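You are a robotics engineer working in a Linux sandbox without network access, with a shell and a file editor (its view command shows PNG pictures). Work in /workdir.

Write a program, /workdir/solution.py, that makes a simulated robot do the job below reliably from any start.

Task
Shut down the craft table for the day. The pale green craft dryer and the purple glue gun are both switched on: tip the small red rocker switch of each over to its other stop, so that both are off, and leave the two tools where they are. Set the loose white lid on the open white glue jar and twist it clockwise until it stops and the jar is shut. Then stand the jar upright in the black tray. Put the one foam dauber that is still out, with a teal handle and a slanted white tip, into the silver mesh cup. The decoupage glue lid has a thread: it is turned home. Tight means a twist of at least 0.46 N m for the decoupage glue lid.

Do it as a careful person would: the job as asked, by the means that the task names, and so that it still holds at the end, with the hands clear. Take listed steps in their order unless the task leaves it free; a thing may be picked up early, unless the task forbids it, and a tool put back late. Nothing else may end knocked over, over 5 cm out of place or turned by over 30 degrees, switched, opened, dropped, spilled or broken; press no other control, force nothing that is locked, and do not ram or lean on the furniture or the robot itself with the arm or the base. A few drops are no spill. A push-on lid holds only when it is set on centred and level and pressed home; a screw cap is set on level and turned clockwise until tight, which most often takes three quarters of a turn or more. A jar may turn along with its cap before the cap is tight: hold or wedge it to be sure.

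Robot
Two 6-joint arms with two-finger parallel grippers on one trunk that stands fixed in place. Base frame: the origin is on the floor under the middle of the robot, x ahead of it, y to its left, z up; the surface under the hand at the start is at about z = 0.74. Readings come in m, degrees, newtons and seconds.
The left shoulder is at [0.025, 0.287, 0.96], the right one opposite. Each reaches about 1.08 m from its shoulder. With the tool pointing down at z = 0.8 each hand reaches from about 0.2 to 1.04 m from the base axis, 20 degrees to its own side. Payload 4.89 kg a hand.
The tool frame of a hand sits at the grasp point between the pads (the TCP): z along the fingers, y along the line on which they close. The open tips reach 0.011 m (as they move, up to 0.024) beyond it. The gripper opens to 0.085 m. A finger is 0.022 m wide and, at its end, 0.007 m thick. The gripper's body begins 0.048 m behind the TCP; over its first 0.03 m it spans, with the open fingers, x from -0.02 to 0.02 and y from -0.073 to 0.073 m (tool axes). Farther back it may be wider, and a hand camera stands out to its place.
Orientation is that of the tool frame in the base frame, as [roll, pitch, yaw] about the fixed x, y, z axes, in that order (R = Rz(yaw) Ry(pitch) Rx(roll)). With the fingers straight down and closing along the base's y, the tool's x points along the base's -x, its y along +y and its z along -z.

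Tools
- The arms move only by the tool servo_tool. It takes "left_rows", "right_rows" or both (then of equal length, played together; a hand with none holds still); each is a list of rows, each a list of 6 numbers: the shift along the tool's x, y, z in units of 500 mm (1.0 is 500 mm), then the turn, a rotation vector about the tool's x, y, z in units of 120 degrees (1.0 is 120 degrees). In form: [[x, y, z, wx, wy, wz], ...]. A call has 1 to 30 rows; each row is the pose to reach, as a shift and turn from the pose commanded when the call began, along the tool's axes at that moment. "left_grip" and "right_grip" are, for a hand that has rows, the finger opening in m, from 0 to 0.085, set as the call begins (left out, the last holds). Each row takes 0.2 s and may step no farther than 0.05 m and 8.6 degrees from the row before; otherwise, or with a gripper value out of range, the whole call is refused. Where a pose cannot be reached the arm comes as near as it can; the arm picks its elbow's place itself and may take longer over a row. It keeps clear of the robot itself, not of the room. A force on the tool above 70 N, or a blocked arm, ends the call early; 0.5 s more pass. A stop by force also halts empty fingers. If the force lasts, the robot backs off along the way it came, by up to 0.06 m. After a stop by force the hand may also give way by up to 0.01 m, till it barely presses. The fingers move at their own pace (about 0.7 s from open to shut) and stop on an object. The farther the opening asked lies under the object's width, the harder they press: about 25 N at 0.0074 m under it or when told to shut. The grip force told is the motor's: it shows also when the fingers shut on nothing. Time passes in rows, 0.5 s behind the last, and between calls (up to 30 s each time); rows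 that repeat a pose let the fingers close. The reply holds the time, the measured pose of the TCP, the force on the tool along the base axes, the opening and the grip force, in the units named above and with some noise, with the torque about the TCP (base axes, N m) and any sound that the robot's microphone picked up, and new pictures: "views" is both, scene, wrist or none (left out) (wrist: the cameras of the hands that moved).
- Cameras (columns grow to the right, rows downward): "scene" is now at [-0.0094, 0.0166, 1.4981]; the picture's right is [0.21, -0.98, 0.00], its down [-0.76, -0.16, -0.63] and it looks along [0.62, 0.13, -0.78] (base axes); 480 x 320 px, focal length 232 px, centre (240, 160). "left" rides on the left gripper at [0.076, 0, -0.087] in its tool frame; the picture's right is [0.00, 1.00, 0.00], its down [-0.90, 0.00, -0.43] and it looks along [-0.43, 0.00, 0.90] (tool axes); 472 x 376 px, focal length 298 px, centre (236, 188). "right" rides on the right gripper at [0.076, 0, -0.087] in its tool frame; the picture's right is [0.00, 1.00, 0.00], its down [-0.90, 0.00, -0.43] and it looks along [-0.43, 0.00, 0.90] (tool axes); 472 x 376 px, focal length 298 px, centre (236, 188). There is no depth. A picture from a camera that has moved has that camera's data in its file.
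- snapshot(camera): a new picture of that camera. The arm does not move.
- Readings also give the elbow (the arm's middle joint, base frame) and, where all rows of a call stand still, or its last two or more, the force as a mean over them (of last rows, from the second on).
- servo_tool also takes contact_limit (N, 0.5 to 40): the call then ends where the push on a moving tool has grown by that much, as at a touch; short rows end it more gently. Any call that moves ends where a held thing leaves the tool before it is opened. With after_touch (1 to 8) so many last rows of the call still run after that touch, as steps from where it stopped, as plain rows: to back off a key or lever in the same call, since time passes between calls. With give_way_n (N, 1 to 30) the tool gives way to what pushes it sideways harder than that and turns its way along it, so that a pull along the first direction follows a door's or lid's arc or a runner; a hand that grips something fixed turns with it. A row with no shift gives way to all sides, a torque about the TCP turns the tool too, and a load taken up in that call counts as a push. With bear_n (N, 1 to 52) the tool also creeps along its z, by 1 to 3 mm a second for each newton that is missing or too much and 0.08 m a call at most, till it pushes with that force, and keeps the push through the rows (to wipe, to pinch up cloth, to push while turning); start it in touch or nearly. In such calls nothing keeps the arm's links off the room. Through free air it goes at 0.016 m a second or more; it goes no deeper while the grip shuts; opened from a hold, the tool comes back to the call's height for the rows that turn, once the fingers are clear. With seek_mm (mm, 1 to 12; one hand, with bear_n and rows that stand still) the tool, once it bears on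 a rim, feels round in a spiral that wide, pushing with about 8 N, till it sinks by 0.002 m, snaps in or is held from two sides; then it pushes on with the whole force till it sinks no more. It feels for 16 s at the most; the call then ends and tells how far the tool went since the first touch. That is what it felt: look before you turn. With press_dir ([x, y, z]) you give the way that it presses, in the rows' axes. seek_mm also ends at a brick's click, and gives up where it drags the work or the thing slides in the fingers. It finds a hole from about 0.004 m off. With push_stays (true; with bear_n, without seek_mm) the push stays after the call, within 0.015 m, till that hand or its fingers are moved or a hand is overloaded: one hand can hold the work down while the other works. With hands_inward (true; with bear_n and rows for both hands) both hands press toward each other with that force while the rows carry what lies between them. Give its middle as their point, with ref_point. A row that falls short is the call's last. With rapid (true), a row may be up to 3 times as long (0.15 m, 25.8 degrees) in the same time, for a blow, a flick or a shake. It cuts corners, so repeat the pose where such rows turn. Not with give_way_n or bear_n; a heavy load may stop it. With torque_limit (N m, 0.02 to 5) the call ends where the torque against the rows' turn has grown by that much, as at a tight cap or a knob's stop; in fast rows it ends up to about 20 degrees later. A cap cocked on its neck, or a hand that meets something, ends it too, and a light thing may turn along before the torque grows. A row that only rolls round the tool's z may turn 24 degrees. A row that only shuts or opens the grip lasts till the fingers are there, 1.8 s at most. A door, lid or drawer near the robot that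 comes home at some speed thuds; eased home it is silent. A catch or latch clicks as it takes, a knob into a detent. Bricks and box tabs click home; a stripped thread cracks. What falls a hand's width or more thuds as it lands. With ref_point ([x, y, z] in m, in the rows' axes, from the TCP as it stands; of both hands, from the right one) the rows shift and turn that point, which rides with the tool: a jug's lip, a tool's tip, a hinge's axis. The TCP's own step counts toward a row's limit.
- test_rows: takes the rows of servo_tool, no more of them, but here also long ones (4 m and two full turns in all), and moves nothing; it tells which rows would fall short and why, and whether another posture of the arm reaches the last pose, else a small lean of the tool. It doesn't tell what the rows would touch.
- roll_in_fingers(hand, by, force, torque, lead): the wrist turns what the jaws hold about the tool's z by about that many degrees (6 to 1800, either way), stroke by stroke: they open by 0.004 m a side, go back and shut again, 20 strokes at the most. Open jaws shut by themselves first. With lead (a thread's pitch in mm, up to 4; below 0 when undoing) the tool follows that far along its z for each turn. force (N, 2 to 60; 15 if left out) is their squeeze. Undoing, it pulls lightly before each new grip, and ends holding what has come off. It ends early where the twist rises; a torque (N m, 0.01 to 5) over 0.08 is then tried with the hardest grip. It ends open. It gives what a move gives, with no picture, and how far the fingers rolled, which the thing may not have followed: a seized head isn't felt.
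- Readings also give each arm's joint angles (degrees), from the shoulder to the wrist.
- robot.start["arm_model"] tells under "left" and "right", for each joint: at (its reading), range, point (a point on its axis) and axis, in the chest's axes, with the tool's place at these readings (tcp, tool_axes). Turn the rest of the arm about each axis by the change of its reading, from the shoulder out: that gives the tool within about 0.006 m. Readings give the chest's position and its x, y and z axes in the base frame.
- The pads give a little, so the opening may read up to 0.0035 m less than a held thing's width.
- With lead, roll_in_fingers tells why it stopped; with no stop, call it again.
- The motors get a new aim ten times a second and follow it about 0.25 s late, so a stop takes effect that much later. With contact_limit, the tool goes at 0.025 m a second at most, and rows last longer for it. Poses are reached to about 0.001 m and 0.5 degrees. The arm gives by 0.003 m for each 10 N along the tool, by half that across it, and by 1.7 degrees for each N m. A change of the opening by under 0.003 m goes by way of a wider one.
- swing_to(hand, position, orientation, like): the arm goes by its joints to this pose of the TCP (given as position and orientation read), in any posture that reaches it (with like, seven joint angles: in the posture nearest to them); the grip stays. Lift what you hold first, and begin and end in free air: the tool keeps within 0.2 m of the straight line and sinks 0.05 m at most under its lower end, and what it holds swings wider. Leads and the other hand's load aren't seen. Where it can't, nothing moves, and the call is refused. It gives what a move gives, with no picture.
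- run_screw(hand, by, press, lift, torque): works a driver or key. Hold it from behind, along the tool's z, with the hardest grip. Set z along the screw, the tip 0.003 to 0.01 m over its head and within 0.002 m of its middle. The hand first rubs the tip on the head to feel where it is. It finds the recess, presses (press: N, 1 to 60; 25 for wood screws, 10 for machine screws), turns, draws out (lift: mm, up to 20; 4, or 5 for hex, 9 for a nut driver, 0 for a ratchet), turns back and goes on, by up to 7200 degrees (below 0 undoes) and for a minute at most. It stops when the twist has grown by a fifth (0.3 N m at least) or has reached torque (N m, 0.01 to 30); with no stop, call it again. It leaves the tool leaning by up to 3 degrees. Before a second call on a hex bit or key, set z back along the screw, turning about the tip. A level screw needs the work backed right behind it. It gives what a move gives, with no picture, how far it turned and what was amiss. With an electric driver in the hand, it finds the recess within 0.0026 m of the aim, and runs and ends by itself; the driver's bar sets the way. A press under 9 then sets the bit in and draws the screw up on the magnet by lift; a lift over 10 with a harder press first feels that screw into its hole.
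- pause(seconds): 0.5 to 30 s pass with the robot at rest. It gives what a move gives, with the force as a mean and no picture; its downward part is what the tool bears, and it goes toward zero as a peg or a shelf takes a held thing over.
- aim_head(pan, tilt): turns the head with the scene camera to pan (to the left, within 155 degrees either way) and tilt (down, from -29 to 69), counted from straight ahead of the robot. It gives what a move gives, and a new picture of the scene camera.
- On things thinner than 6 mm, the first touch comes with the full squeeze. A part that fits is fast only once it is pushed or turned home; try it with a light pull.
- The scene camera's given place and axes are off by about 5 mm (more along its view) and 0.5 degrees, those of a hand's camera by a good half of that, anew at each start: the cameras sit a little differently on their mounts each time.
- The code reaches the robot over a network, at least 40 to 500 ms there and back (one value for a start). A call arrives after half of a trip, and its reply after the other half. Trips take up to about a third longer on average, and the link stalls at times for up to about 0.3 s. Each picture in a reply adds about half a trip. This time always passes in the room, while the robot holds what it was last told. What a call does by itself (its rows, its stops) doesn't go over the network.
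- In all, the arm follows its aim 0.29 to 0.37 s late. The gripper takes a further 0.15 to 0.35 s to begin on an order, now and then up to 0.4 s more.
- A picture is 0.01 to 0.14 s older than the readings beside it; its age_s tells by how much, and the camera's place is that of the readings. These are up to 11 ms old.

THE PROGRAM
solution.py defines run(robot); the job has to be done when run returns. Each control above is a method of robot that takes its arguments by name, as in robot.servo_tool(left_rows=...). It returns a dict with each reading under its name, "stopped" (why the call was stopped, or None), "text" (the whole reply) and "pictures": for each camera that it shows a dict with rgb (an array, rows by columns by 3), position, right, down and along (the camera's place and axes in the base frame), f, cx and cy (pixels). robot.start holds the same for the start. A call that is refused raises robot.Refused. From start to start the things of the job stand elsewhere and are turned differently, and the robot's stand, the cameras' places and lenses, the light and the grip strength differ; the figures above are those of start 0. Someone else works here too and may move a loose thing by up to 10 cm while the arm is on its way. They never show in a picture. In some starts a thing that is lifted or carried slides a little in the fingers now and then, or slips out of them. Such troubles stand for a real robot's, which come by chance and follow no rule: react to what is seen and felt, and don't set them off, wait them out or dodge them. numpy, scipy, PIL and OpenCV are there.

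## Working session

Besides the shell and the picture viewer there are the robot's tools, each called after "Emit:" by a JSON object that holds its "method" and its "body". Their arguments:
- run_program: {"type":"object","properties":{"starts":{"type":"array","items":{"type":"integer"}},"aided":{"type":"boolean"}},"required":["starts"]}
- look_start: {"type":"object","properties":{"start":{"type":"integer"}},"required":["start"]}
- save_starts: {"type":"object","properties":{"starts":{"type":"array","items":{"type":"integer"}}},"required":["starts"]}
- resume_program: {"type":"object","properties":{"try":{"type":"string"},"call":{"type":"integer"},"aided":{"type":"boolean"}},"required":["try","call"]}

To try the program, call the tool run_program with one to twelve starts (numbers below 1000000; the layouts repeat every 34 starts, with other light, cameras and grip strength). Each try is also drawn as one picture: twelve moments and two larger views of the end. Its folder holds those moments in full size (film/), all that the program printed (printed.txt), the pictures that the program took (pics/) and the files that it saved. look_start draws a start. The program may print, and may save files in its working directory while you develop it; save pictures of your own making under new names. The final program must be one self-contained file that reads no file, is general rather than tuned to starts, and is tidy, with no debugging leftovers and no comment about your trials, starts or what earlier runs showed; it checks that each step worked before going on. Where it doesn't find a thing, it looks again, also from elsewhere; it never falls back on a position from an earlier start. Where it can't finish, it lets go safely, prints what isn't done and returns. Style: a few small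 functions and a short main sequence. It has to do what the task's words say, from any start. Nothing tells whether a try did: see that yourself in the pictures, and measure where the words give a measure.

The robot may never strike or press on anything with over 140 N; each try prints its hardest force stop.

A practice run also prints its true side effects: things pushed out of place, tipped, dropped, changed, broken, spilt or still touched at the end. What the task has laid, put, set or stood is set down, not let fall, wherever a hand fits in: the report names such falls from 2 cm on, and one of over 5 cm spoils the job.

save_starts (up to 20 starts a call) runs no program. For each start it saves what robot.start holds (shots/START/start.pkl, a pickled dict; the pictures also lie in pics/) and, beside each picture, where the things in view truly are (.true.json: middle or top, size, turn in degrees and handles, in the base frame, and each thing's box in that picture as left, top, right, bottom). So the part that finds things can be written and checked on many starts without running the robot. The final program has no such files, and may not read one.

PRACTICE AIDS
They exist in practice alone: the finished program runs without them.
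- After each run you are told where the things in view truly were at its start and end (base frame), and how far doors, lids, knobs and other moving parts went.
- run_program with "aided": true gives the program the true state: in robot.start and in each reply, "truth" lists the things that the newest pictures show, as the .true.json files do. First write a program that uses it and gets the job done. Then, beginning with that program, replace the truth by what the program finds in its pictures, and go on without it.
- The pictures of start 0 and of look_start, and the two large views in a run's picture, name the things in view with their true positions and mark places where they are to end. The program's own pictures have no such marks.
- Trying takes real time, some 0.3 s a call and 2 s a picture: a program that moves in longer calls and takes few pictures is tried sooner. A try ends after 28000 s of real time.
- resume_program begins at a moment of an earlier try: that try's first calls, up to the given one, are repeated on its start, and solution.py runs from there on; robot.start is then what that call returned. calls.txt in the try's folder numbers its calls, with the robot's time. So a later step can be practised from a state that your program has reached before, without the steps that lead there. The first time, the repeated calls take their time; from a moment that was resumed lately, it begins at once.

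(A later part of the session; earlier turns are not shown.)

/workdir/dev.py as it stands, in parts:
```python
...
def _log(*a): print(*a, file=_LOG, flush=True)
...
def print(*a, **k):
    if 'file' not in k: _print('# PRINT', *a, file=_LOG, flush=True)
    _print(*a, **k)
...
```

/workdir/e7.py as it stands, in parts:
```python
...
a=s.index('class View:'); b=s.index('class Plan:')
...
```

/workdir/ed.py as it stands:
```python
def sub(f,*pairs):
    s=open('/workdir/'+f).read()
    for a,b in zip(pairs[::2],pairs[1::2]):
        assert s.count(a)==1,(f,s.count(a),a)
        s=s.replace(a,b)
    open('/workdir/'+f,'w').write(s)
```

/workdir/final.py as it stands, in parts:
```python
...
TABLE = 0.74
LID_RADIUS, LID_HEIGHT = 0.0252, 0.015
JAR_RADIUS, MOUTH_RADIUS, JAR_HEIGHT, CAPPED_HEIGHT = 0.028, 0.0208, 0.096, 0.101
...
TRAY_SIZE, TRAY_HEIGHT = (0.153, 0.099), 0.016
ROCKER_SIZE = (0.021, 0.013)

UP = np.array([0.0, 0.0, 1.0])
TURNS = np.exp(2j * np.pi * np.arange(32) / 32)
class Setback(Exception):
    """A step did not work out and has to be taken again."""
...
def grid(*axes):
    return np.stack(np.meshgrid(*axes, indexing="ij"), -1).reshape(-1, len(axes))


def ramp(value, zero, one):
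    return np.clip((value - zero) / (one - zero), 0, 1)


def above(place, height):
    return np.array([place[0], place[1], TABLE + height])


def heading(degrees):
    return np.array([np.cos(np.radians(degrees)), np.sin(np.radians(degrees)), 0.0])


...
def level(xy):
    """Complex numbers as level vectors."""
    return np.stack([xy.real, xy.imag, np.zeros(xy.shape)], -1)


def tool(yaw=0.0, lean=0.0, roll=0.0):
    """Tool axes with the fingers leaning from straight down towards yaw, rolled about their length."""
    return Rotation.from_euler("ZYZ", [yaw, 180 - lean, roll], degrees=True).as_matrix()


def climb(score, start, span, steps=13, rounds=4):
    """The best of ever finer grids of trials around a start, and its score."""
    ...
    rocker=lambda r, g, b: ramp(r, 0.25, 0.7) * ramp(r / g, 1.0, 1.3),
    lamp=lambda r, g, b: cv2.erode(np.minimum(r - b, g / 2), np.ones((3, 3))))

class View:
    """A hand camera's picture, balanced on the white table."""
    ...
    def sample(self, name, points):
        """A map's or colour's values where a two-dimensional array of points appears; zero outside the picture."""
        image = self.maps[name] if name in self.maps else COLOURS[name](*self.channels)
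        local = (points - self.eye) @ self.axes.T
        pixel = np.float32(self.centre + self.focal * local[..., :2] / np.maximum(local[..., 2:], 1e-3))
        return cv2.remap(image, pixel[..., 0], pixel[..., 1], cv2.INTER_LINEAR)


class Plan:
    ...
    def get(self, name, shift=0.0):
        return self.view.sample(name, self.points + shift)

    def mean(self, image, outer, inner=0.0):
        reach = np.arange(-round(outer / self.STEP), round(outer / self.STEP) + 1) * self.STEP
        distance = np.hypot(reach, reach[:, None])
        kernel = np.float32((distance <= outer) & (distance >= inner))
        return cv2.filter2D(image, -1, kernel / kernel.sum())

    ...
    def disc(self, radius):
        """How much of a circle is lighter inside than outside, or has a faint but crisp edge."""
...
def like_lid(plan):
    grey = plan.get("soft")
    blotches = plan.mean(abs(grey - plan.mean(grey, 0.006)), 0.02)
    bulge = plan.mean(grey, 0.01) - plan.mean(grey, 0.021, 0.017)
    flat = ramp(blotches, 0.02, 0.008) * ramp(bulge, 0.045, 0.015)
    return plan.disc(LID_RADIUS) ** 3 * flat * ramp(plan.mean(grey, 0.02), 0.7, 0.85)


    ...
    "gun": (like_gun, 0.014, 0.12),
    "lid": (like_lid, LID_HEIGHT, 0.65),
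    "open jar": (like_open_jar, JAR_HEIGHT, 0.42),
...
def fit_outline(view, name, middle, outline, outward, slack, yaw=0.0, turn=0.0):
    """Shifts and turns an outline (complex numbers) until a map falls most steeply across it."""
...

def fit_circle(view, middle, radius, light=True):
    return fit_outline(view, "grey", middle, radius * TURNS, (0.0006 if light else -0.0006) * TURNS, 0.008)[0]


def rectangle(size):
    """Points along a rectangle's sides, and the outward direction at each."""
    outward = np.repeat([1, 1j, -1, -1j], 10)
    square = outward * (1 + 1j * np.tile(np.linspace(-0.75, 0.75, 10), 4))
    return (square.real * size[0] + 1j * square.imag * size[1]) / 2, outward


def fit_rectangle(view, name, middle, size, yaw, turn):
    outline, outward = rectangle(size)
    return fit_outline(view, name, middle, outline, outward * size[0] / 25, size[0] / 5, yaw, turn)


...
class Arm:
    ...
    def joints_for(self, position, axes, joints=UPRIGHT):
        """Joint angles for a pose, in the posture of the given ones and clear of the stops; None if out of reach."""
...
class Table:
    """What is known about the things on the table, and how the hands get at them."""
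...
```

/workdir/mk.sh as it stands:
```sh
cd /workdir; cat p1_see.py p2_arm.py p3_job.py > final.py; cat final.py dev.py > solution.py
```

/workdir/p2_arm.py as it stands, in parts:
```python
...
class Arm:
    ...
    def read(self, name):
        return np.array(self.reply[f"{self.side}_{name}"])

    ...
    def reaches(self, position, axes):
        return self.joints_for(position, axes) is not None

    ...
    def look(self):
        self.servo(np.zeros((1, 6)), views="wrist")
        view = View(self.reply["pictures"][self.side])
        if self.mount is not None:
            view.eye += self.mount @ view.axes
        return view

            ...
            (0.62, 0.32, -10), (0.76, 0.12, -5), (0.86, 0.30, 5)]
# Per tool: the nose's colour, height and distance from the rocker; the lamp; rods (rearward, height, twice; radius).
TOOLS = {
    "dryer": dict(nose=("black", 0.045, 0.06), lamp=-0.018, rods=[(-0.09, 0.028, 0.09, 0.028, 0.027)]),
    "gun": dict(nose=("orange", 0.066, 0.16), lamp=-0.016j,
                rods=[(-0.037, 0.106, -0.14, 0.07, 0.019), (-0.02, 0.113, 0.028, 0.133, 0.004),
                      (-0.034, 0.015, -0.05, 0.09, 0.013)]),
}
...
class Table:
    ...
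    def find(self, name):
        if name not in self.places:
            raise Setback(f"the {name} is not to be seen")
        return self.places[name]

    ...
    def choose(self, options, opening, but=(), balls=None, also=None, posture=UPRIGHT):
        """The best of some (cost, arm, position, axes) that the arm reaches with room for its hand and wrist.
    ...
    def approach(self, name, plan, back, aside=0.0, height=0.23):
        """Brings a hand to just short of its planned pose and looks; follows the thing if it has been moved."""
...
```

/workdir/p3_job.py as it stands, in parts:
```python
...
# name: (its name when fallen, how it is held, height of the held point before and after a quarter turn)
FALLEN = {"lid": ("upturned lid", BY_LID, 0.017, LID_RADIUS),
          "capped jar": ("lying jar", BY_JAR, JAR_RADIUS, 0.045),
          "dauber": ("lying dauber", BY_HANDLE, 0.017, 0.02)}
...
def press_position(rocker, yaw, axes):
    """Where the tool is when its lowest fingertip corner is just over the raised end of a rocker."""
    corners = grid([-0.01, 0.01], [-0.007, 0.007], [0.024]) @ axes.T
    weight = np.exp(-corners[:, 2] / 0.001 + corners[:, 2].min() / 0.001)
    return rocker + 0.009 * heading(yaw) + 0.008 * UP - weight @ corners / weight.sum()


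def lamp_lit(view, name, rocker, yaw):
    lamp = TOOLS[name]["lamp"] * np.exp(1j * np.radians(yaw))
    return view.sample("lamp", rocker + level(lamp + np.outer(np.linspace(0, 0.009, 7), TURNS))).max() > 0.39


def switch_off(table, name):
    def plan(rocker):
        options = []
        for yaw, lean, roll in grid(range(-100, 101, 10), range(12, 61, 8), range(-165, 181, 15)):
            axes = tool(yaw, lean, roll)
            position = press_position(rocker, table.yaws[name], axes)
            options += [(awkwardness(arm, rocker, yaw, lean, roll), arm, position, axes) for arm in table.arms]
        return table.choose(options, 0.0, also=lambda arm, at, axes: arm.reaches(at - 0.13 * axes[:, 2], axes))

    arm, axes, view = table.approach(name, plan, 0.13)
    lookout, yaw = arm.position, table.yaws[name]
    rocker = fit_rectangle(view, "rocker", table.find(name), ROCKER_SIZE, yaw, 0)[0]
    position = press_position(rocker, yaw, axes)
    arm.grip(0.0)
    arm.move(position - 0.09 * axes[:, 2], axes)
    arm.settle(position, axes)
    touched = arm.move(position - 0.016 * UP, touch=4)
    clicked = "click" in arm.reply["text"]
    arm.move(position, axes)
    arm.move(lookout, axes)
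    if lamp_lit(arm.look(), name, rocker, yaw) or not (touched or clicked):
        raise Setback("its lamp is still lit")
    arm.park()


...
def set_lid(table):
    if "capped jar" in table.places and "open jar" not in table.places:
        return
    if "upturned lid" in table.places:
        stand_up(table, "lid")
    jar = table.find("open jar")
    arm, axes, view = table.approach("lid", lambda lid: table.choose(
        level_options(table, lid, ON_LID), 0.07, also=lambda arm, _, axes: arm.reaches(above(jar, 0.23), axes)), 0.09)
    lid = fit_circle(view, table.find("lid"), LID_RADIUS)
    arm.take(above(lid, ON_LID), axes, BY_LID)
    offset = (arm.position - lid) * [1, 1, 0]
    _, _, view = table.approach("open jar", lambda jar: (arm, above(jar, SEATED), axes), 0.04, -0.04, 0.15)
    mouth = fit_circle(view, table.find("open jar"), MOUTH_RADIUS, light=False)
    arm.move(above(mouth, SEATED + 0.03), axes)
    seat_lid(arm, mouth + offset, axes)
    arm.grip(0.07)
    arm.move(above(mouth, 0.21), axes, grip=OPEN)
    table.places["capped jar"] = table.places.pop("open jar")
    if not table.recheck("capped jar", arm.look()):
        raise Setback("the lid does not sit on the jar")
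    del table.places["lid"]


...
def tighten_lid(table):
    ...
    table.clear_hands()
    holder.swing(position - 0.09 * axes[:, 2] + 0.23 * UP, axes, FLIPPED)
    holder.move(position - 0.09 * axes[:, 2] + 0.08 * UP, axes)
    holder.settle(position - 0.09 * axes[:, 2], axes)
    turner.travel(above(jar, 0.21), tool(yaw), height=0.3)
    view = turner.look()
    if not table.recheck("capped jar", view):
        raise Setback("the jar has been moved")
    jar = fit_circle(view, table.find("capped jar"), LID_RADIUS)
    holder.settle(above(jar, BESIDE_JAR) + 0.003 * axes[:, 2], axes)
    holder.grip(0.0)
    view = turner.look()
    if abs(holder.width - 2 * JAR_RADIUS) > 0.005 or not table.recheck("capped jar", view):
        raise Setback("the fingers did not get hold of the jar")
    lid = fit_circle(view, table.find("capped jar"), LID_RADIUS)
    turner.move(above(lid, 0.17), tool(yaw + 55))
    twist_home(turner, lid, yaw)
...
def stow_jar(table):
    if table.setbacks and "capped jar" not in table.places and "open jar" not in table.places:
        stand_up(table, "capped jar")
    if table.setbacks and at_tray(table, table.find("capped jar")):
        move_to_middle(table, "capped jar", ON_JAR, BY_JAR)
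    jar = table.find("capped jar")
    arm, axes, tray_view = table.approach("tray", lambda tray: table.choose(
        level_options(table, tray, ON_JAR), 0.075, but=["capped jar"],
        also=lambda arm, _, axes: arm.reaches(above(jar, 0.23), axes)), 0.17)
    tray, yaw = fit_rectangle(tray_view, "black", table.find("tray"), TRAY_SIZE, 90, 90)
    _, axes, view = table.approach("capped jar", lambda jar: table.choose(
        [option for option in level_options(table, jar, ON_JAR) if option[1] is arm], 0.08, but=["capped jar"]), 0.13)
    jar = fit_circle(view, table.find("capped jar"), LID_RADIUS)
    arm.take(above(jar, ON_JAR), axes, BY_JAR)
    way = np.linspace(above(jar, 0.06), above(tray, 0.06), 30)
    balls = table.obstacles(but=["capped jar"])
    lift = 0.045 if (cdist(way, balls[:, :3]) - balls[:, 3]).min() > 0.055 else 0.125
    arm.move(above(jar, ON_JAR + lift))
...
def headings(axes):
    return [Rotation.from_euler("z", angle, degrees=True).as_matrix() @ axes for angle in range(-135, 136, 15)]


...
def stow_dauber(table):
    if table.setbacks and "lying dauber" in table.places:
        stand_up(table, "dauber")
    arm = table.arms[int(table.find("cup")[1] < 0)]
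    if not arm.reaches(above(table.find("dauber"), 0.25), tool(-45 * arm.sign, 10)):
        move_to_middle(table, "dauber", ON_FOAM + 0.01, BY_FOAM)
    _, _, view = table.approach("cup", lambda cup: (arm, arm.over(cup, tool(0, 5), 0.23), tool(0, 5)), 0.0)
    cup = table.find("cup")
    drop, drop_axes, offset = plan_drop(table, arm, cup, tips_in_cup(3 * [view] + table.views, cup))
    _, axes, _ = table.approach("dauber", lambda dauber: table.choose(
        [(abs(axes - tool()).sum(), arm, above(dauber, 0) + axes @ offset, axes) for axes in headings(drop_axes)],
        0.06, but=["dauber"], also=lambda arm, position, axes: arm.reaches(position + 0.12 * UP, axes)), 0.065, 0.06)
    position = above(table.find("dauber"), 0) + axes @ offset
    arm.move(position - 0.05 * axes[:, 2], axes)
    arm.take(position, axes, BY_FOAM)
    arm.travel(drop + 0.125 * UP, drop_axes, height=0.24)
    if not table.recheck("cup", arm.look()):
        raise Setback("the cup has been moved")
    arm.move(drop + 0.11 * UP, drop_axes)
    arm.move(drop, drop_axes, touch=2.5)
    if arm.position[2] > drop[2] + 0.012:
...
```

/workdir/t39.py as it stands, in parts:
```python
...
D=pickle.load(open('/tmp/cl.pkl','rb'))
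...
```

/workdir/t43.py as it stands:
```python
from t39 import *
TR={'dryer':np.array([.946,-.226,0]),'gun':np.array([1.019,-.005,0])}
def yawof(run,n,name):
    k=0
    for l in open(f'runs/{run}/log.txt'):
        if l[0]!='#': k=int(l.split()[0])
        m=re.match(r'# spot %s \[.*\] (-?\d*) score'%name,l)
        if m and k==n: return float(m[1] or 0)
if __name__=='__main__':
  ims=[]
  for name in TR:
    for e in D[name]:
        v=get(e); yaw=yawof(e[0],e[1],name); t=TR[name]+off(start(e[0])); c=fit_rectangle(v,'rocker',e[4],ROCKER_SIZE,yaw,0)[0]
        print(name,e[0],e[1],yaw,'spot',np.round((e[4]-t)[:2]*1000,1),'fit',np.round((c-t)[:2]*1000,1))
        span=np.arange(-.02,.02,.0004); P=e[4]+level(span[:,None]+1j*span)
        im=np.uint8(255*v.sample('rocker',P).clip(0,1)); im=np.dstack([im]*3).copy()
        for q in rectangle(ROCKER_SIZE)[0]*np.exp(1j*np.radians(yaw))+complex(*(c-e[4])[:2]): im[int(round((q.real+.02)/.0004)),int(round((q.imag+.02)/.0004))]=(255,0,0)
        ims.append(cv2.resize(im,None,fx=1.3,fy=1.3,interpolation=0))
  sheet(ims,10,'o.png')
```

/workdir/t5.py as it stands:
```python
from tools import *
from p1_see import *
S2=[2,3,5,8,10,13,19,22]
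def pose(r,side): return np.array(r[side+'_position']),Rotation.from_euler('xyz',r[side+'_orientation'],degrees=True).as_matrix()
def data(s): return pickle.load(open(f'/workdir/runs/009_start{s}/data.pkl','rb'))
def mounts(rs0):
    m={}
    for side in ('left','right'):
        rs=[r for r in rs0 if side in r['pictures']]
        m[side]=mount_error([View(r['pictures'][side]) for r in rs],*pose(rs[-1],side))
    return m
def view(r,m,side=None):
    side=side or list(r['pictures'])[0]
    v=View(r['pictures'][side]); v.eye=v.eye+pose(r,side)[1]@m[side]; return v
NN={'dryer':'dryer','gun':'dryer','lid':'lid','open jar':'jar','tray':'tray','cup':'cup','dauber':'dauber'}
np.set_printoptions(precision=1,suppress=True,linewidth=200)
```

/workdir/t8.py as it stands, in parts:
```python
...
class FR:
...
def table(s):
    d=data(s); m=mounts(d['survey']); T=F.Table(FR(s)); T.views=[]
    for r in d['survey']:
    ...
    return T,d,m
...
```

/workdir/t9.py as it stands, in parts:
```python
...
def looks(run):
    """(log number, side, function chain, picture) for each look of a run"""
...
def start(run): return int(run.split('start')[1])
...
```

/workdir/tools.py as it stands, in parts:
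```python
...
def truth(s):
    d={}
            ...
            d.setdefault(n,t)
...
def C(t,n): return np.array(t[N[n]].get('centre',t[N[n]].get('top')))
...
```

```bash
cd /workdir && cat > e9.py <<'E'
from ed import sub
sub('p1_see.py',
'LID_RADIUS, LID_HEIGHT = 0.0252, 0.015','LID_RADIUS, LID_TOP_RADIUS, LID_HEIGHT = 0.0252, 0.0241, 0.015',
'ROCKER_SIZE = (0.021, 0.013)','ROCKER_SIZE, ROCKER_SLOPE = (0.024, 0.015), 0.176',
'lamp=lambda r, g, b: cv2.erode(np.minimum(r - b, g / 2), np.ones((3, 3))))',
'lamp=lambda r, g, b: ramp(np.maximum(r - b, g - r), 0.05, 0.15) * ramp(g, 0.35, 0.6))',
'plan.disc(LID_RADIUS) ** 3','plan.disc(LID_TOP_RADIUS) ** 3',
'"lid": (like_lid, LID_HEIGHT, 0.65)','"lid": (like_lid, LID_HEIGHT, 0.58)',
'''def fit_circle(view, middle, radius, light=True):
''','''def fit_circle(view, middle, radius=LID_TOP_RADIUS, light=True):
''',
'''def fit_rectangle(view, name, middle, size, yaw, turn):
    outline, outward = rectangle(size)
    return fit_outline(view, name, middle, outline, outward * size[0] / 25, size[0] / 5, yaw, turn)
''','''def fit_tray(view, middle):
    outline, outward = rectangle(TRAY_SIZE)
    return fit_outline(view, "black", middle, outline, 0.006 * outward, 0.03, 90, 90)


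def fit_rocker(view, middle, yaw, top):
    """The middle of a rocker whose face lies a little higher and rises towards yaw."""
    along, across = grid(*[np.linspace(-1, 1, 19) * (side / 2 + 0.0025) for side in ROCKER_SIZE]).T
    face = level((along + 1j * across) * np.exp(1j * np.radians(yaw))) + np.outer(top + ROCKER_SLOPE * along, UP)
    inside = np.where((abs(along) < ROCKER_SIZE[0] / 2) & (abs(across) < ROCKER_SIZE[1] / 2), 1, -1)

    def match(shifts):
        return (view.sample("rocker", middle + shifts[:, None] + face) - 0.5) @ inside
    return middle + climb(match, np.zeros(3), [0.012, 0.012, 0])[0]
''')
sub('p2_arm.py',
'''# Per tool: the nose's colour, height and distance from the rocker; the lamp; rods (rearward, height, twice; radius).
''','''# Per tool, from its rocker: the nose (colour, height, distance), the rocker's face (upward), the lamp (rearward
# + 1j * sideways) and the rods that make up its body (rearward and height of both ends, radius).
''',
'''    "dryer": dict(nose=("black", 0.045, 0.06), lamp=-0.018, rods=[(-0.09, 0.028, 0.09, 0.028, 0.027)]),
    "gun": dict(nose=("orange", 0.066, 0.16), lamp=-0.016j,
''','''    "dryer": dict(nose=("black", 0.045, 0.06), top=0.0005, lamp=-0.0207 + 0.002j,
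                  rods=[(-0.09, 0.028, 0.09, 0.028, 0.027)]),
    "gun": dict(nose=("orange", 0.066, 0.16), top=0.0028, lamp=-0.0035 - 0.019j,
''')
s=open('p3_job.py').read().replace(', LID_RADIUS)\n',')\n') if False else None
sub('p3_job.py',
'rocker + 0.009 * heading(yaw)','rocker + 0.008 * heading(yaw)',
'''def lamp_lit(view, name, rocker, yaw):
''','''def lamp_lit(view, name, rocker, yaw):
    """Whether the tool's lamp glows, orange or green."""
''',
'np.linspace(0, 0.009, 7), TURNS))).max() > 0.39','np.linspace(0.001, 0.004, 7), TURNS))).mean() > 0.15',
'fit_rectangle(view, "rocker", table.find(name), ROCKER_SIZE, yaw, 0)[0]','fit_rocker(view, table.find(name), yaw, TOOLS[name]["top"])',
'''    if lamp_lit(arm.look(), name, rocker, yaw) or not (touched or clicked):
        raise Setback("its lamp is still lit")
''','''    if lamp_lit(arm.look(), name, rocker, yaw):
        raise Setback("its lamp is still lit")
    if not (clicked or touched and table.setbacks):
        raise Setback("its rocker did not click")
''',
'fit_rectangle(tray_view, "black", table.find("tray"), TRAY_SIZE, 90, 90)','fit_tray(tray_view, table.find("tray"))',
'fit_circle(view, table.find("lid"), LID_RADIUS)','fit_circle(view, table.find("lid"))')
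s=open('p3_job.py').read().replace('fit_circle(view, table.find("capped jar"), LID_RADIUS)','fit_circle(view, table.find("capped jar"))'); open('p3_job.py','w').write(s)
E
python3 e9.py && cat >> dev.py <<'E'
_fr = fit_rocker
def fit_rocker(*a):
    r = _fr(*a); _log('# fit rocker', r); return r
E
sh mk.sh && cat > t49.py <<'E'
from t43 import *
for name in TR:
  o=[]
  for e in D[name]:
    run=e[0]; yaw=yawof(run,e[1],name); v=get(e); c=fit_rocker(v,e[4],yaw,TOOLS[name]['top']); t=TR[name]+off(start(run))
    lk=[x for x in looks(run) if x[0]>e[1]][0]; b=View(rd(run,lk[3])); b.eye+=v.eye-View(rd(run,e[2])).eye
    P=c+level(TOOLS[name]['lamp']*np.exp(1j*np.radians(yaw))+np.outer(np.linspace(0.001, 0.004, 7),TURNS))
    o.append([*((c-t)[:2]*1000),v.sample('lamp',P).mean(),b.sample('lamp',P).mean(),lamp_lit(v,name,c,yaw),lamp_lit(b,name,c,yaw)])
  print(name); print(np.array(o,float).T)
E
python3 t49.py; grep -n "fit_circle\|fit_rect" final.py; awk 'length>120' final.py
```

```text
dryer
[[ 1.16  0.29  0.48 -0.02  0.75  0.48  0.29 -0.41 -0.49 -0.28  0.95  0.04 -0.09 -0.08 -1.03  1.06  0.86  0.23  0.16 -0.1 ]
 [-0.1   0.84 -0.17 -0.21 -0.31 -0.06  1.2   0.26  0.54 -0.02 -0.13  0.38  0.27  0.76 -0.57 -0.79 -0.46  1.56  0.16  0.17]
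 [ 0.75  0.82  0.77  0.83  0.72  0.82  0.86  0.84  0.8   0.9   0.82  0.82  0.83  0.85  0.86  0.85  0.83  0.85  0.8   0.93]
 [ 0.    0.    0.    0.    0.    0.    0.    0.    0.    0.    0.    0.    0.    0.    0.    0.83  0.    0.    0.    0.  ]
 [ 1.    1.    1.    1.    1.    1.    1.    1.    1.    1.    1.    1.    1.    1.    1.    1.    1.    1.    1.    1.  ]
 [ 0.    0.    0.    0.    0.    0.    0.    0.    0.    0.    0.    0.    0.    0.    0.    1.    0.    0.    0.    0.  ]]
gun
[[-1.1  -1.96 -1.09  0.59 -1.09 -0.68 -1.11 -0.21 -1.46 -1.91 -0.35 -0.89  0.03 -1.28 -0.54 -0.02 -1.38 -0.53 -0.08]
 [-0.17  0.71  1.91 -0.74  2.25 -1.83  1.07 -1.32  3.4  -0.07  2.27  0.53 -1.99 -0.06  0.09 -0.38 -0.23  1.85  2.06]
 [ 0.66  0.96  0.69  0.84  0.69  0.8   0.94  0.85  0.79  0.82  0.73  0.87  0.88  0.75  0.8   0.93  0.98  0.91  0.8 ]
 [ 0.    0.    0.    0.    0.    0.    0.    0.    0.    0.    0.    0.    0.    0.    0.    0.    0.    0.    0.  ]
 [ 1.    1.    1.    1.    1.    1.    1.    1.    1.    1.    1.    1.    1.    1.    1.    1.    1.    1.    1.  ]
 [ 0.    0.    0.    0.    0.    0.    0.    0.    0.    0.    0.    0.    0.    0.    0.    0.    0.    0.    0.  ]]
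267:def fit_circle(view, middle, radius=LID_TOP_RADIUS, light=True):
785:    lid = fit_circle(view, table.find("lid"))
789:    mouth = fit_circle(view, table.find("open jar"), MOUTH_RADIUS, light=False)
842:    jar = fit_circle(view, table.find("capped jar"))
848:    lid = fit_circle(view, table.find("capped jar"))
879:    jar = fit_circle(view, table.find("capped jar"))
```

```bash
cd /workdir && cat > t50.py <<'E'
from t9 import *
from final import *
from t8 import FR
T=Table(FR(0)); a=T.arms[0]
print(a.model['range'].T)
for yaw in range(-135,136,15):
    ax=tool(yaw); p=np.array([.516,-.322,.833]); look=p+ax@[.06,0,-.065]
    print(yaw,*[(lambda j: None if j is None else np.round(j).astype(int))(a.joints_for(q,ax)) for q in (p,p+.12*UP,look)])
E
python3 t50.py; grep -n "^21[0-4] " runs/019_start4/calls.txt | cut -c1-300
```

```text
[[-170.  -95.    0.    2.  -66. -170. -175.]
 [ 170.  112.    0.  164.  273.  170.  175.]]
-135 [ 50  62   0  40 102  90 -85] [ 50  60   0  26  86  90 -85] [ 46  58   0  39  97  90 -89]
-120 [ 50  62   0  40 102  90 -70] [ 50  60   0  26  86  90 -70] [ 46  55   0  45 100  90 -74]
-105 [ 50  62   0  40 102  90 -55] [ 50  60   0  26  87  90 -55] [ 46  52   0  50 102  90 -59]
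-90 [ 50  62   0  40 102  90 -40] [ 50  60   0  26  87  90 -40] [ 47  50   0  53 103  90 -43]
-75 [ 50  62   0  40 102  90 -25] [ 50  60   0  26  87  90 -25] [ 48  49   0  55 104  90 -27]
-60 [ 50  62   0  40 102  90 -10] [ 50  60   0  26  86  90 -10] [ 49  49   0  56 105  90 -11]
-45 [ 50  62   0  40 102  90   5] [50 60  0 26 86 90  5] [ 50  49   0  55 104  90   5]
-30 [ 50  62   0  40 102  90  20] [50 60  0 26 86 90 20] [ 51  50   0  53 104  90  21]
-15 [ 50  62   0  40 102  90  35] [50 60  0 26 86 90 35] [ 52  52   0  50 102  90  37]
0 [ 50  62   0  40 102  90  50] [50 60  0 26 86 90 50] [ 53  54   0  46 100  90  53]
15 [ 50  62   0  40 102  90  65] [50 60  0 26 86 90 65] [53 57  0 41 98 90 68]
30 [ 50  62   0  40 102  90  80] [50 60  0 26 87 90 80] [54 60  0 34 94 90 84]
45 [ 50  62   0  40 102  90  95] [50 60  0 26 86 90 95] [54 65  0 26 90 90 99]
60 [ 50  62   0  40 102  90 110] [ 50  60   0  26  86  90 110] [ 53  70   0  14  85  90 113]
75 [ 50  62   0  40 102  90 125] [ 50  60   0  26  87  90 125] None
90 [ 50  62   0  40 102  90 140] [ 50  60   0  26  86  90 140] None
105 [ 50  62   0  40 102  90 155] [ 50  60   0  26  87  90 155] None
120 None None None
135 None None None
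210:210 492.7 s servo_tool
211:211 494.2 s servo_tool
212:212 495.3 s servo_tool
213:213 496.4 s servo_tool
214:214 497.4 s servo_tool
```

```bash
cd /workdir && cat > e10.py <<'E'
from ed import sub
sub('p3_job.py',
'''    _, axes, _ = table.approach("dauber", lambda dauber: table.choose(
        [(abs(axes - tool()).sum(), arm, above(dauber, 0) + axes @ offset, axes) for axes in headings(drop_axes)],
        0.06, but=["dauber"], also=lambda arm, position, axes: arm.reaches(position + 0.12 * UP, axes)), 0.065, 0.06)
''','''
    def looks_and_lifts(arm, position, axes):
        return all(arm.reaches(position + shift, axes) for shift in (axes @ [0.06, 0, -0.065], 0.12 * UP))
    _, axes, _ = table.approach("dauber", lambda dauber: table.choose(
        [(abs(axes - tool()).sum(), arm, above(dauber, 0) + axes @ offset, axes) for axes in headings(drop_axes)],
        0.06, but=["dauber"], also=looks_and_lifts), 0.065, 0.06)
''')
E
python3 e10.py; sh mk.sh; ls runs/019_start35; cat > t51.py <<'E'
import sys,glob,re,numpy as np
for d in sorted(glob.glob(f'/workdir/runs/{sys.argv[1]}*'),key=lambda d:int(d.split('start')[1])):
    last={}; o=[]; n=0
    for l in open(d+'/log.txt'):
        if l[0]!='#': n=int(l.split()[0])
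        m=re.match(r'# spot (lid|open jar|capped jar|tray|cup|dauber|dryer|gun) \[(.*)\]',l)
        if m:
            k=m[1].split()[-1]; p=np.array(m[2].split(),float)[:2]
            if k in last and np.linalg.norm(p-last[k])>.011: o.append(f'{n}:{k} {np.linalg.norm(p-last[k])*1000:.0f}')
            last[k]=p
    print(d[-11:],o)
E
python3 t51.py 018; python3 t51.py 019
```

```text
calls.txt
film
film.png
log.txt
pics
printed.txt
solution.py
/018_start4 []
018_start11 ['196:jar 163']
018_start13 ['155:jar 311']
018_start14 ['139:tray 12', '153:jar 222']
018_start15 ['145:jar 200']
018_start16 ['150:jar 201']
018_start17 ['162:jar 178']
018_start18 ['155:jar 202']
018_start20 ['145:jar 244']
018_start42 ['156:jar 187']
/019_start4 ['104:lid 18', '205:jar 244']
019_start21 ['149:jar 155']
019_start23 ['208:jar 241']
019_start35 ['148:jar 215', '193:tray 94', '193:dauber 276']
019_start37 ['155:jar 282']
019_start40 ['153:jar 155']
019_start41 ['148:jar 206']
019_start43 ['147:jar 275']
019_start46 ['151:jar 182']
019_start56 ['153:jar 366']
```

```bash
cd /workdir && cat > t52.py <<'E'
from t9 import *
print(N)
for d in sorted(glob.glob(f'/workdir/runs/{sys.argv[1]}*'),key=lambda d:int(d.split('start')[1])):
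    s=int(d.split('start')[1]); seen={}
    try: t=truth(s%34)
    except Exception as e: print(s,'no truth'); continue
    for l in open(d+'/log.txt'):
        m=re.match(r'# spot (lid|open jar|tray|cup|dauber) \[(.*)\]',l)
        if m: seen.setdefault(m[1].split()[-1],np.array(m[2].split(),float)[:2])
    o=[]
    for k,p in seen.items():
        try: o.append(f'{k} {np.linalg.norm(p-C(t,k)[:2])*1000:.0f}')
        except Exception as e: o.append(k+' ?')
    print(s,*o,sep=' | ')
E
python3 t52.py 01
```

```text
{'lid': 'decoupage glue lid', 'jar': 'decoupage glue jar', 'cup': 'mesh pen cup', 'dauber': 'chisel foam dauber', 'tray': 'black drip tray_top', 'dryer': 'craft dryer switch', 'gun': 'glue gun switch'}
0 | lid 1 | jar 1 | tray 39 | cup 1 | dauber 1
1 | lid 3 | jar 1 | tray 13 | cup 2 | dauber 1
1 | lid 2 | jar 1 | tray 5 | cup 1 | dauber 3
2 | lid 2 | jar 1 | tray 5 | cup 3 | dauber 1
2 | lid 1 | jar 2 | tray 1 | cup 3 | dauber 1
3 | lid 0 | jar 1 | tray 4 | cup 0 | dauber 2
3 | lid 1 | jar 0 | tray 2 | cup 0 | dauber 1Traceback (most recent call last):
  File "/workdir/t52.py", line 7, in <module>
    for l in open(d+'/log.txt'):
             ~~~~^^^^^^^^^^^^^^
FileNotFoundError: [Errno 2] No such file or directory: '/workdir/runs/012_start3/log.txt'
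```

```bash
cd /workdir && python3 t52.py 018; python3 t52.py 019; for r in 014 017; do python3 t52.py $r 2>&1 | tail -n +2; done
```

```text
{'lid': 'decoupage glue lid', 'jar': 'decoupage glue jar', 'cup': 'mesh pen cup', 'dauber': 'chisel foam dauber', 'tray': 'black drip tray_top', 'dryer': 'craft dryer switch', 'gun': 'glue gun switch'}
4
11 | lid ? | jar 1 | tray 7 | cup 1 | dauber 2
13 | lid 1 | jar 1 | tray 6 | cup 1 | dauber 1
14 | lid 0 | jar 1 | tray 10 | cup 2 | dauber 2
15 | lid ? | jar 2 | tray 7 | cup 1 | dauber 2
16 | lid 1 | jar 0 | tray 6 | cup 2 | dauber 1
17 | lid ? | jar 2 | tray 2 | cup 0 | dauber 4
18 | lid ? | jar 1 | tray 8 | cup 1 | dauber 2
20 | lid 1 | jar 2 | tray 12 | cup 2 | dauber 1
42 | lid ? | jar 2 | tray 4 | cup 2 | dauber 2
{'lid': 'decoupage glue lid', 'jar': 'decoupage glue jar', 'cup': 'mesh pen cup', 'dauber': 'chisel foam dauber', 'tray': 'black drip tray_top', 'dryer': 'craft dryer switch', 'gun': 'glue gun switch'}
4 | lid 2 | jar 1 | tray 8 | cup 2 | dauber 2
21 | lid ? | jar 0 | tray 3 | cup 0 | dauber 3
23 | lid 2 | jar 2 | tray 8 | cup 1 | dauber 1
35 | lid 1 | jar 1 | tray 5 | cup 1 | dauber 1
37 | lid 0 | jar 0 | tray 2 | cup 2 | dauber 2
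40 | lid 0 | jar 2 | tray 8 | cup 2 | dauber 1
41 | lid ? | jar 2 | tray 4 | cup 1 | dauber 6
43 | lid ? | jar 0 | tray 9 | cup 1 | dauber 1
46 | lid 2 | jar 1 | tray 10 | cup 2 | dauber 2
56 | lid 3 | jar 2 | tray 7 | cup 2 | dauber 3
1 | lid 3 | jar 1 | tray 13 | cup 2 | dauber 1
4 | lid 2 | jar 1 | tray 10 | cup 1 | dauber 1
6 | lid 2 | jar 2 | tray 16 | cup 1 | dauber 2
7 | lid ? | jar 1 | tray 7 | cup 2 | dauber 3
8 | lid ? | jar 2 | tray 14 | cup 1 | dauber 2
9 | lid ? | jar 1 | tray 9 | cup 1 | dauber 1
10 | lid 1 | jar 2 | tray 4 | cup 1 | dauber 2
19 | lid 1 | jar 1 | tray 3 | cup 1 | dauber 2
22 | lid 2 | jar 1 | tray 7 | cup 2 | dauber 1
37 | lid 1 | jar 0 | tray 3 | cup 3 | dauber 3
4 | lid 2 | jar 1 | tray 7 | cup 2 | dauber 2
5 | lid 1 | jar 1 | tray 6 | cup 2 | dauber 3
12 | lid 1 | jar 1 | tray 8 | cup 2 | dauber 2
```

```bash
cd /workdir && cat > d4.py <<'E'

# ---- practice only: falsify remembered places
_rng = [None]; _done = set()
def _shift(table, name, key):
    if key in _done or name not in table.places: return
    _done.add(key)
    if _rng[0] is None: _rng[0] = np.random.default_rng(int(table.places['dauber'][0] * 1e6))
    d = _rng[0].uniform(.03, .1) * heading(_rng[0].uniform(0, 360))
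    table.places[name] = table.places[name] + d; _log('# SHIFT', name, d)
_approach = Table.approach
def _approach2(self, name, *a, **k):
    if name not in TOOLS: _shift(self, name, name)
    return _approach(self, name, *a, **k)
Table.approach = _approach2
_ct = check_tray
def check_tray(view, earlier, tray, yaw):
    if 'ct' not in _done and _rng[0].random() < .5:
        _done.add('ct'); _log('# SHIFT tray check'); raise Setback('forced tray')
    _done.add('ct'); return _ct(view, earlier, tray, yaw)
_recheck = Table.recheck
def _recheck2(self, name, view):
    if name == 'cup' and any(a.load for a in self.arms) and _rng[0].random() < .6: _shift(self, 'cup', 'cup2')
    elif name == 'cup' and any(a.load for a in self.arms): _done.add('cup2')
    return _recheck(self, name, view)
Table.recheck = _recheck2
E
sh mk.sh; cat d4.py >> solution.py; python3 -m py_compile solution.py
```

```text
(no output)
```

Emit:
{"method": "run_program", "body": {"starts": [34,36,39,44,47,53]}}

```text
start 34: the program ran to its end; ended at 688 s after 272 calls; force stops 0; side effects: none; picture: runs/020_start34/film.png
truly, at the start (base frame, m): craft dryer switch middle [0.946, -0.226, 0.801], turned to 10.0 degrees (shut -10.0, open 10.0); glue gun switch middle [1.019, -0.005, 0.753], turned to 10.0 degrees (shut -10.0, open 10.0); decoupage glue jar middle [0.677, -0.19, 0.788], turned -31.0 degrees; black drip tray top [0.344, -0.127, 0.743], turned -135.0 degrees; chisel foam dauber middle [0.599, -0.122, 0.76], turned -133.0 degrees; mesh pen cup middle [0.868, 0.239, 0.792], turned -90.0 degrees; house-shaped wooden box middle [0.693, 0.211, 0.758], turned -130.0 degrees; red house plaque middle [0.689, 0.207, 0.749], turned -130.0 degrees; black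 candle holder middle [0.788, 0.22, 0.799], turned -90.0 degrees; masking tape roll middle [0.47, 0.15, 0.746], turned -90.0 degrees; chisel foam dauber head middle [0.602, -0.12, 0.803]; round foam dauber head middle [0.852, 0.228, 0.804]; decoupage glue lid middle [0.66, -0.02, 0.747], turned -90.0 degrees; white o letter middle [0.764, -0.301, 0.743], turned -94.0 degrees; short foam dauber head middle [0.867, 0.258, 0.793]; white h letter middle [0.76, -0.241, 0.743], turned -87.0 degrees
truly, at the end (base frame, m): glue gun switch middle [1.019, -0.005, 0.753], turned to -10.0 degrees (shut -10.0, open 10.0); decoupage glue jar middle [0.343, -0.128, 0.792], turned -26.0 degrees; black drip tray top [0.344, -0.127, 0.743], turned -135.0 degrees; chisel foam dauber middle [0.891, 0.233, 0.764], turned -164.0 degrees; mesh pen cup middle [0.871, 0.238, 0.792], turned -89.0 degrees; decoupage glue lid middle [0.343, -0.128, 0.836], turned -75.0 degrees
truly, parts that move: craft dryer switch turns from -10 (shut) to 10 (open) degrees: 10 at the start, -10 to 10 on the way, -10 at the end; glue gun switch turns from -10 (shut) to 10 (open) degrees: 10 at the start, -10 to 10 on the way, -10 at the end; glue gun trigger turns from 0 (shut) to 16 (open) degrees: -0 at the start, -0 to -0 on the way, -0 at the end; glue stick in the gun slides from 0 (shut) to 48 (open) mm: 0 at the start, 0 to 0 on the way, 0 at the end
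Setback: forced tray
Setback: it slipped out of the fingers
All done.

start 36: the program ran to its end; ended at 434 s after 189 calls; force stops 0; side effects: none; picture: runs/020_start36/film.png
truly, at the start (base frame, m): craft dryer switch middle [0.896, -0.176, 0.801], turned to 10.0 degrees (shut -10.0, open 10.0); decoupage glue jar middle [0.472, 0.013, 0.788], turned 82.0 degrees; black drip tray top [0.291, 0.03, 0.743], turned 162.0 degrees; chisel foam dauber middle [0.603, -0.146, 0.76], turned 27.0 degrees; mesh pen cup middle [0.818, 0.289, 0.792], turned -90.0 degrees; chisel foam dauber head middle [0.6, -0.147, 0.803]; black candle holder middle [0.738, 0.27, 0.799], turned -90.0 degrees; white h letter middle [0.71, -0.191, 0.743], turned -87.0 degrees; white o letter middle [0.714, -0.251, 0.743], turned -94.0 degrees; round foam dauber head middle [0.802, 0.278, 0.804]; green o letter middle [0.71, -0.123, 0.743], turned -84.0 degrees; house-shaped wooden box middle [0.643, 0.261, 0.758], turned -130.0 degrees; red house plaque middle [0.639, 0.257, 0.749], turned -130.0 degrees; short foam dauber head middle [0.817, 0.308, 0.793]; green h letter middle [0.714, -0.063, 0.743], turned -92.0 degrees; decoupage glue lid middle [0.61, 0.03, 0.747], turned -90.0 degrees
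truly, at the end (base frame, m): glue gun switch middle [0.969, 0.045, 0.753], turned to -10.0 degrees (shut -10.0, open 10.0); decoupage glue jar middle [0.292, 0.029, 0.792], turned 79.0 degrees; chisel foam dauber middle [0.837, 0.277, 0.765], turned -3.0 degrees; mesh pen cup middle [0.821, 0.286, 0.792], turned -91.0 degrees; masking tape roll middle [0.42, 0.2, 0.746], turned -90.0 degrees
truly, parts that move: craft dryer switch turns from -10 (shut) to 10 (open) degrees: 10 at the start, -10 to 10 on the way, -10 at the end; glue gun switch turns from -10 (shut) to 10 (open) degrees: 10 at the start, -10 to 10 on the way, -10 at the end; glue stick in the gun slides from 0 (shut) to 48 (open) mm: 0 at the start, 0 to 0 on the way, 0 at the end; glue gun trigger turns from 0 (shut) to 16 (open) degrees: -0 at the start, -0 to -0 on the way, -0 at the end
All done.

start 39: the program ran to its end; ended at 664 s after 278 calls; force stops 0; side effects: none; picture: runs/020_start39/film.png
truly, at the start (base frame, m): craft dryer switch middle [0.896, -0.276, 0.801], turned to 10.0 degrees (shut -10.0, open 10.0); glue gun switch middle [0.969, -0.055, 0.753], turned to 10.0 degrees (shut -10.0, open 10.0); decoupage glue jar middle [0.554, -0.231, 0.788], turned -63.0 degrees; black drip tray top [0.361, -0.079, 0.743], turned 7.0 degrees; chisel foam dauber middle [0.502, -0.37, 0.76], turned 168.0 degrees; mesh pen cup middle [0.818, 0.189, 0.792], turned -90.0 degrees; chisel foam dauber head middle [0.505, -0.371, 0.803]; house-shaped wooden box middle [0.643, 0.161, 0.758], turned -130.0 degrees; red house plaque middle [0.639, 0.157, 0.749], turned -130.0 degrees; black candle holder middle [0.738, 0.17, 0.799], turned -90.0 degrees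; masking tape roll middle [0.42, 0.1, 0.746], turned -90.0 degrees; round foam dauber head middle [0.802, 0.178, 0.804]; short foam dauber head middle [0.817, 0.208, 0.793]; decoupage glue lid middle [0.61, -0.07, 0.747], turned -90.0 degrees; white h letter middle [0.71, -0.291, 0.743], turned -87.0 degrees; white o letter middle [0.714, -0.351, 0.743], turned -94.0 degrees
truly, at the end (base frame, m): glue gun switch middle [0.969, -0.055, 0.753], turned to -10.0 degrees (shut -10.0, open 10.0); decoupage glue jar middle [0.361, -0.078, 0.792], turned -62.0 degrees; black drip tray top [0.361, -0.079, 0.743], turned 7.0 degrees; chisel foam dauber middle [0.843, 0.181, 0.764], turned -115.0 degrees; mesh pen cup middle [0.822, 0.185, 0.792], turned -94.0 degrees; decoupage glue lid middle [0.361, -0.078, 0.836], turned -79.0 degrees
truly, parts that move: craft dryer switch turns from -10 (shut) to 10 (open) degrees: 10 at the start, -10 to 10 on the way, -10 at the end; glue gun switch turns from -10 (shut) to 10 (open) degrees: 10 at the start, -10 to 10 on the way, -10 at the end; glue stick in the gun slides from 0 (shut) to 48 (open) mm: 0 at the start, 0 to 0 on the way, 0 at the end; glue gun trigger turns from 0 (shut) to 16 (open) degrees: -0 at the start, -0 to -0 on the way, -0 at the end
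Setback: forced tray
Setback: the left arm fell short
All done.

start 44: the program ran to its end; ended at 654 s after 279 calls; force stops 0; side effects: none; picture: runs/020_start44/film.png
truly, at the start (base frame, m): craft dryer switch middle [0.896, -0.176, 0.801], turned to 10.0 degrees (shut -10.0, open 10.0); glue gun switch middle [0.969, 0.045, 0.753], turned to 10.0 degrees (shut -10.0, open 10.0); decoupage glue jar middle [0.522, -0.144, 0.788], turned -10.0 degrees; black drip tray top [0.306, -0.029, 0.743], turned 161.0 degrees; chisel foam dauber middle [0.65, -0.053, 0.76], turned 48.0 degrees; mesh pen cup middle [0.818, 0.289, 0.792], turned -90.0 degrees; black candle holder middle [0.738, 0.27, 0.799], turned -90.0 degrees; round foam dauber head middle [0.802, 0.278, 0.804]; house-shaped wooden box middle [0.643, 0.261, 0.758], turned -130.0 degrees; red house plaque middle [0.639, 0.257, 0.749], turned -130.0 degrees; short foam dauber head middle [0.817, 0.308, 0.793]; red h letter middle [0.71, 0.065, 0.743], turned -86.0 degrees; decoupage glue lid middle [0.61, 0.03, 0.747], turned -90.0 degrees; chisel foam dauber head middle [0.647, -0.056, 0.803]; red o letter middle [0.714, 0.005, 0.743], turned -95.0 degrees; paste tub lid middle [0.907, 0.25, 0.779], turned 60.0 degrees
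truly, at the end (base frame, m): craft dryer switch middle [0.896, -0.176, 0.801], turned to -10.0 degrees (shut -10.0, open 10.0); decoupage glue jar middle [0.306, -0.029, 0.792], turned -10.0 degrees; chisel foam dauber middle [0.841, 0.276, 0.764], turned 9.0 degrees; mesh pen cup middle [0.824, 0.286, 0.792], turned -89.0 degrees; masking tape roll middle [0.42, 0.2, 0.746], turned -90.0 degrees
truly, parts that move: craft dryer switch turns from -10 (shut) to 10 (open) degrees: 10 at the start, -10 to 10 on the way, -10 at the end; glue gun switch turns from -10 (shut) to 10 (open) degrees: 10 at the start, -10 to 10 on the way, -10 at the end; glue stick in the gun slides from 0 (shut) to 48 (open) mm: 0 at the start, 0 to 0 on the way, 0 at the end; glue gun trigger turns from 0 (shut) to 16 (open) degrees: -0 at the start, -0 to -0 on the way, -0 at the end
Setback: the capped jar is not to be seen
Setback: the cup has been moved
All done.

start 47: the program ran to its end; ended at 558 s after 245 calls; force stops 0; side effects: none; picture: runs/020_start47/film.png
truly, at the start (base frame, m): craft dryer switch middle [0.946, -0.226, 0.801], turned to 10.0 degrees (shut -10.0, open 10.0); decoupage glue jar middle [0.659, -0.182, 0.788], turned -117.0 degrees; black drip tray top [0.352, -0.153, 0.743], turned -21.0 degrees; chisel foam dauber middle [0.518, -0.226, 0.76], turned -53.0 degrees; mesh pen cup middle [0.868, 0.239, 0.792], turned -90.0 degrees; chisel foam dauber head middle [0.516, -0.223, 0.803]; masking tape roll middle [0.47, 0.15, 0.746], turned -90.0 degrees; white o letter middle [0.764, -0.301, 0.743], turned -94.0 degrees; white h letter middle [0.76, -0.241, 0.743], turned -87.0 degrees; black drip tray middle [0.351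, -0.154, 0.748], turned -21.0 degrees; green o letter middle [0.76, -0.173, 0.743], turned -84.0 degrees
truly, at the end (base frame, m): glue gun switch middle [1.018, -0.004, 0.753], turned to -10.0 degrees (shut -10.0, open 10.0); decoupage glue jar middle [0.349, -0.153, 0.792], turned -128.0 degrees; black drip tray top [0.352, -0.153, 0.743], turned -21.0 degrees; chisel foam dauber middle [0.885, 0.224, 0.764], turned -83.0 degrees; mesh pen cup middle [0.869, 0.235, 0.792], turned -94.0 degrees; decoupage glue lid middle [0.349, -0.153, 0.836], turned -81.0 degrees; black drip tray middle [0.351, -0.154, 0.748], turned -21.0 degrees
truly, parts that move: craft dryer switch turns from -10 (shut) to 10 (open) degrees: 10 at the start, -10 to 10 on the way, -10 at the end; glue gun switch turns from -10 (shut) to 10 (open) degrees: 10 at the start, -10 to 10 on the way, -10 at the end; glue stick in the gun slides from 0 (shut) to 48 (open) mm: 0 at the start, 0 to 0 on the way, 0 at the end; glue gun trigger turns from 0 (shut) to 16 (open) degrees: -0 at the start, -0 to -0 on the way, -0 at the end
Setback: it slipped out of the fingers
All done.

start 53: the program ran to its end; ended at 785 s after 327 calls; force stops 0; side effects: none; picture: runs/020_start53/film.png
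truly, at the start (base frame, m): craft dryer switch middle [0.896, -0.076, 0.801], turned to 10.0 degrees (shut -10.0, open 10.0); decoupage glue jar middle [0.628, -0.038, 0.788], turned 0.0 degrees; black drip tray top [0.464, -0.005, 0.743], turned 18.0 degrees; chisel foam dauber middle [0.603, -0.131, 0.76], turned -135.0 degrees; mesh pen cup middle [0.818, 0.389, 0.792], turned -90.0 degrees; chisel foam dauber head middle [0.606, -0.129, 0.803]; decoupage glue lid middle [0.61, 0.13, 0.747], turned -90.0 degrees; house-shaped wooden box middle [0.643, 0.361, 0.758], turned -130.0 degrees; red house plaque middle [0.639, 0.357, 0.749], turned -130.0 degrees; masking tape roll middle [0.42, 0.3, 0.746], turned -90.0 degrees; black candle holder middle [0.738, 0.37, 0.799], turned -90.0 degrees; red h letter middle [0.71, 0.165, 0.743], turned -86.0 degrees; red o letter middle [0.714, 0.105, 0.743], turned -95.0 degrees; round foam dauber head middle [0.802, 0.378, 0.804]; white o letter middle [0.714, -0.151, 0.743], turned -94.0 degrees; white h letter middle [0.71, -0.091, 0.743], turned -87.0 degrees
truly, at the end (base frame, m): glue gun switch middle [0.968, 0.145, 0.753], turned to -9.9 degrees (shut -10.0, open 10.0); decoupage glue jar middle [0.464, -0.008, 0.792], turned -1.0 degrees; chisel foam dauber middle [0.838, 0.376, 0.764], turned 176.0 degrees; mesh pen cup middle [0.821, 0.386, 0.792], turned -92.0 degrees; masking tape roll middle [0.42, 0.3, 0.746], turned -90.0 degrees; house-shaped wooden box middle [0.643, 0.361, 0.758], turned -130.0 degrees; red house plaque middle [0.639, 0.357, 0.749], turned -130.0 degrees
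truly, parts that move: craft dryer switch turns from -10 (shut) to 10 (open) degrees: 10 at the start, -10 to 10 on the way, -10 at the end; glue gun trigger turns from 0 (shut) to 16 (open) degrees: -0 at the start, -0 to -0 on the way, -0 at the end; glue gun switch turns from -10 (shut) to 10 (open) degrees: 10 at the start, -10 to 10 on the way, -9.9 at the end; glue stick in the gun slides from 0 (shut) to 48 (open) mm: 0 at the start, 0 to 0 on the way, 0 at the end; top left craft chest drawer slides from 0 (shut) to 343 (open) mm: 0 at the start, 0 to 0 on the way, 0 at the end; hole punch lever turns from 0 (shut) to 16 (open) degrees: -0 at the start, -0 to -0 on the way, -0 at the end
Setback: the open jar is not to be seen
Setback: the dauber is not to be seen
Setback: the cup has been moved
All done.
```

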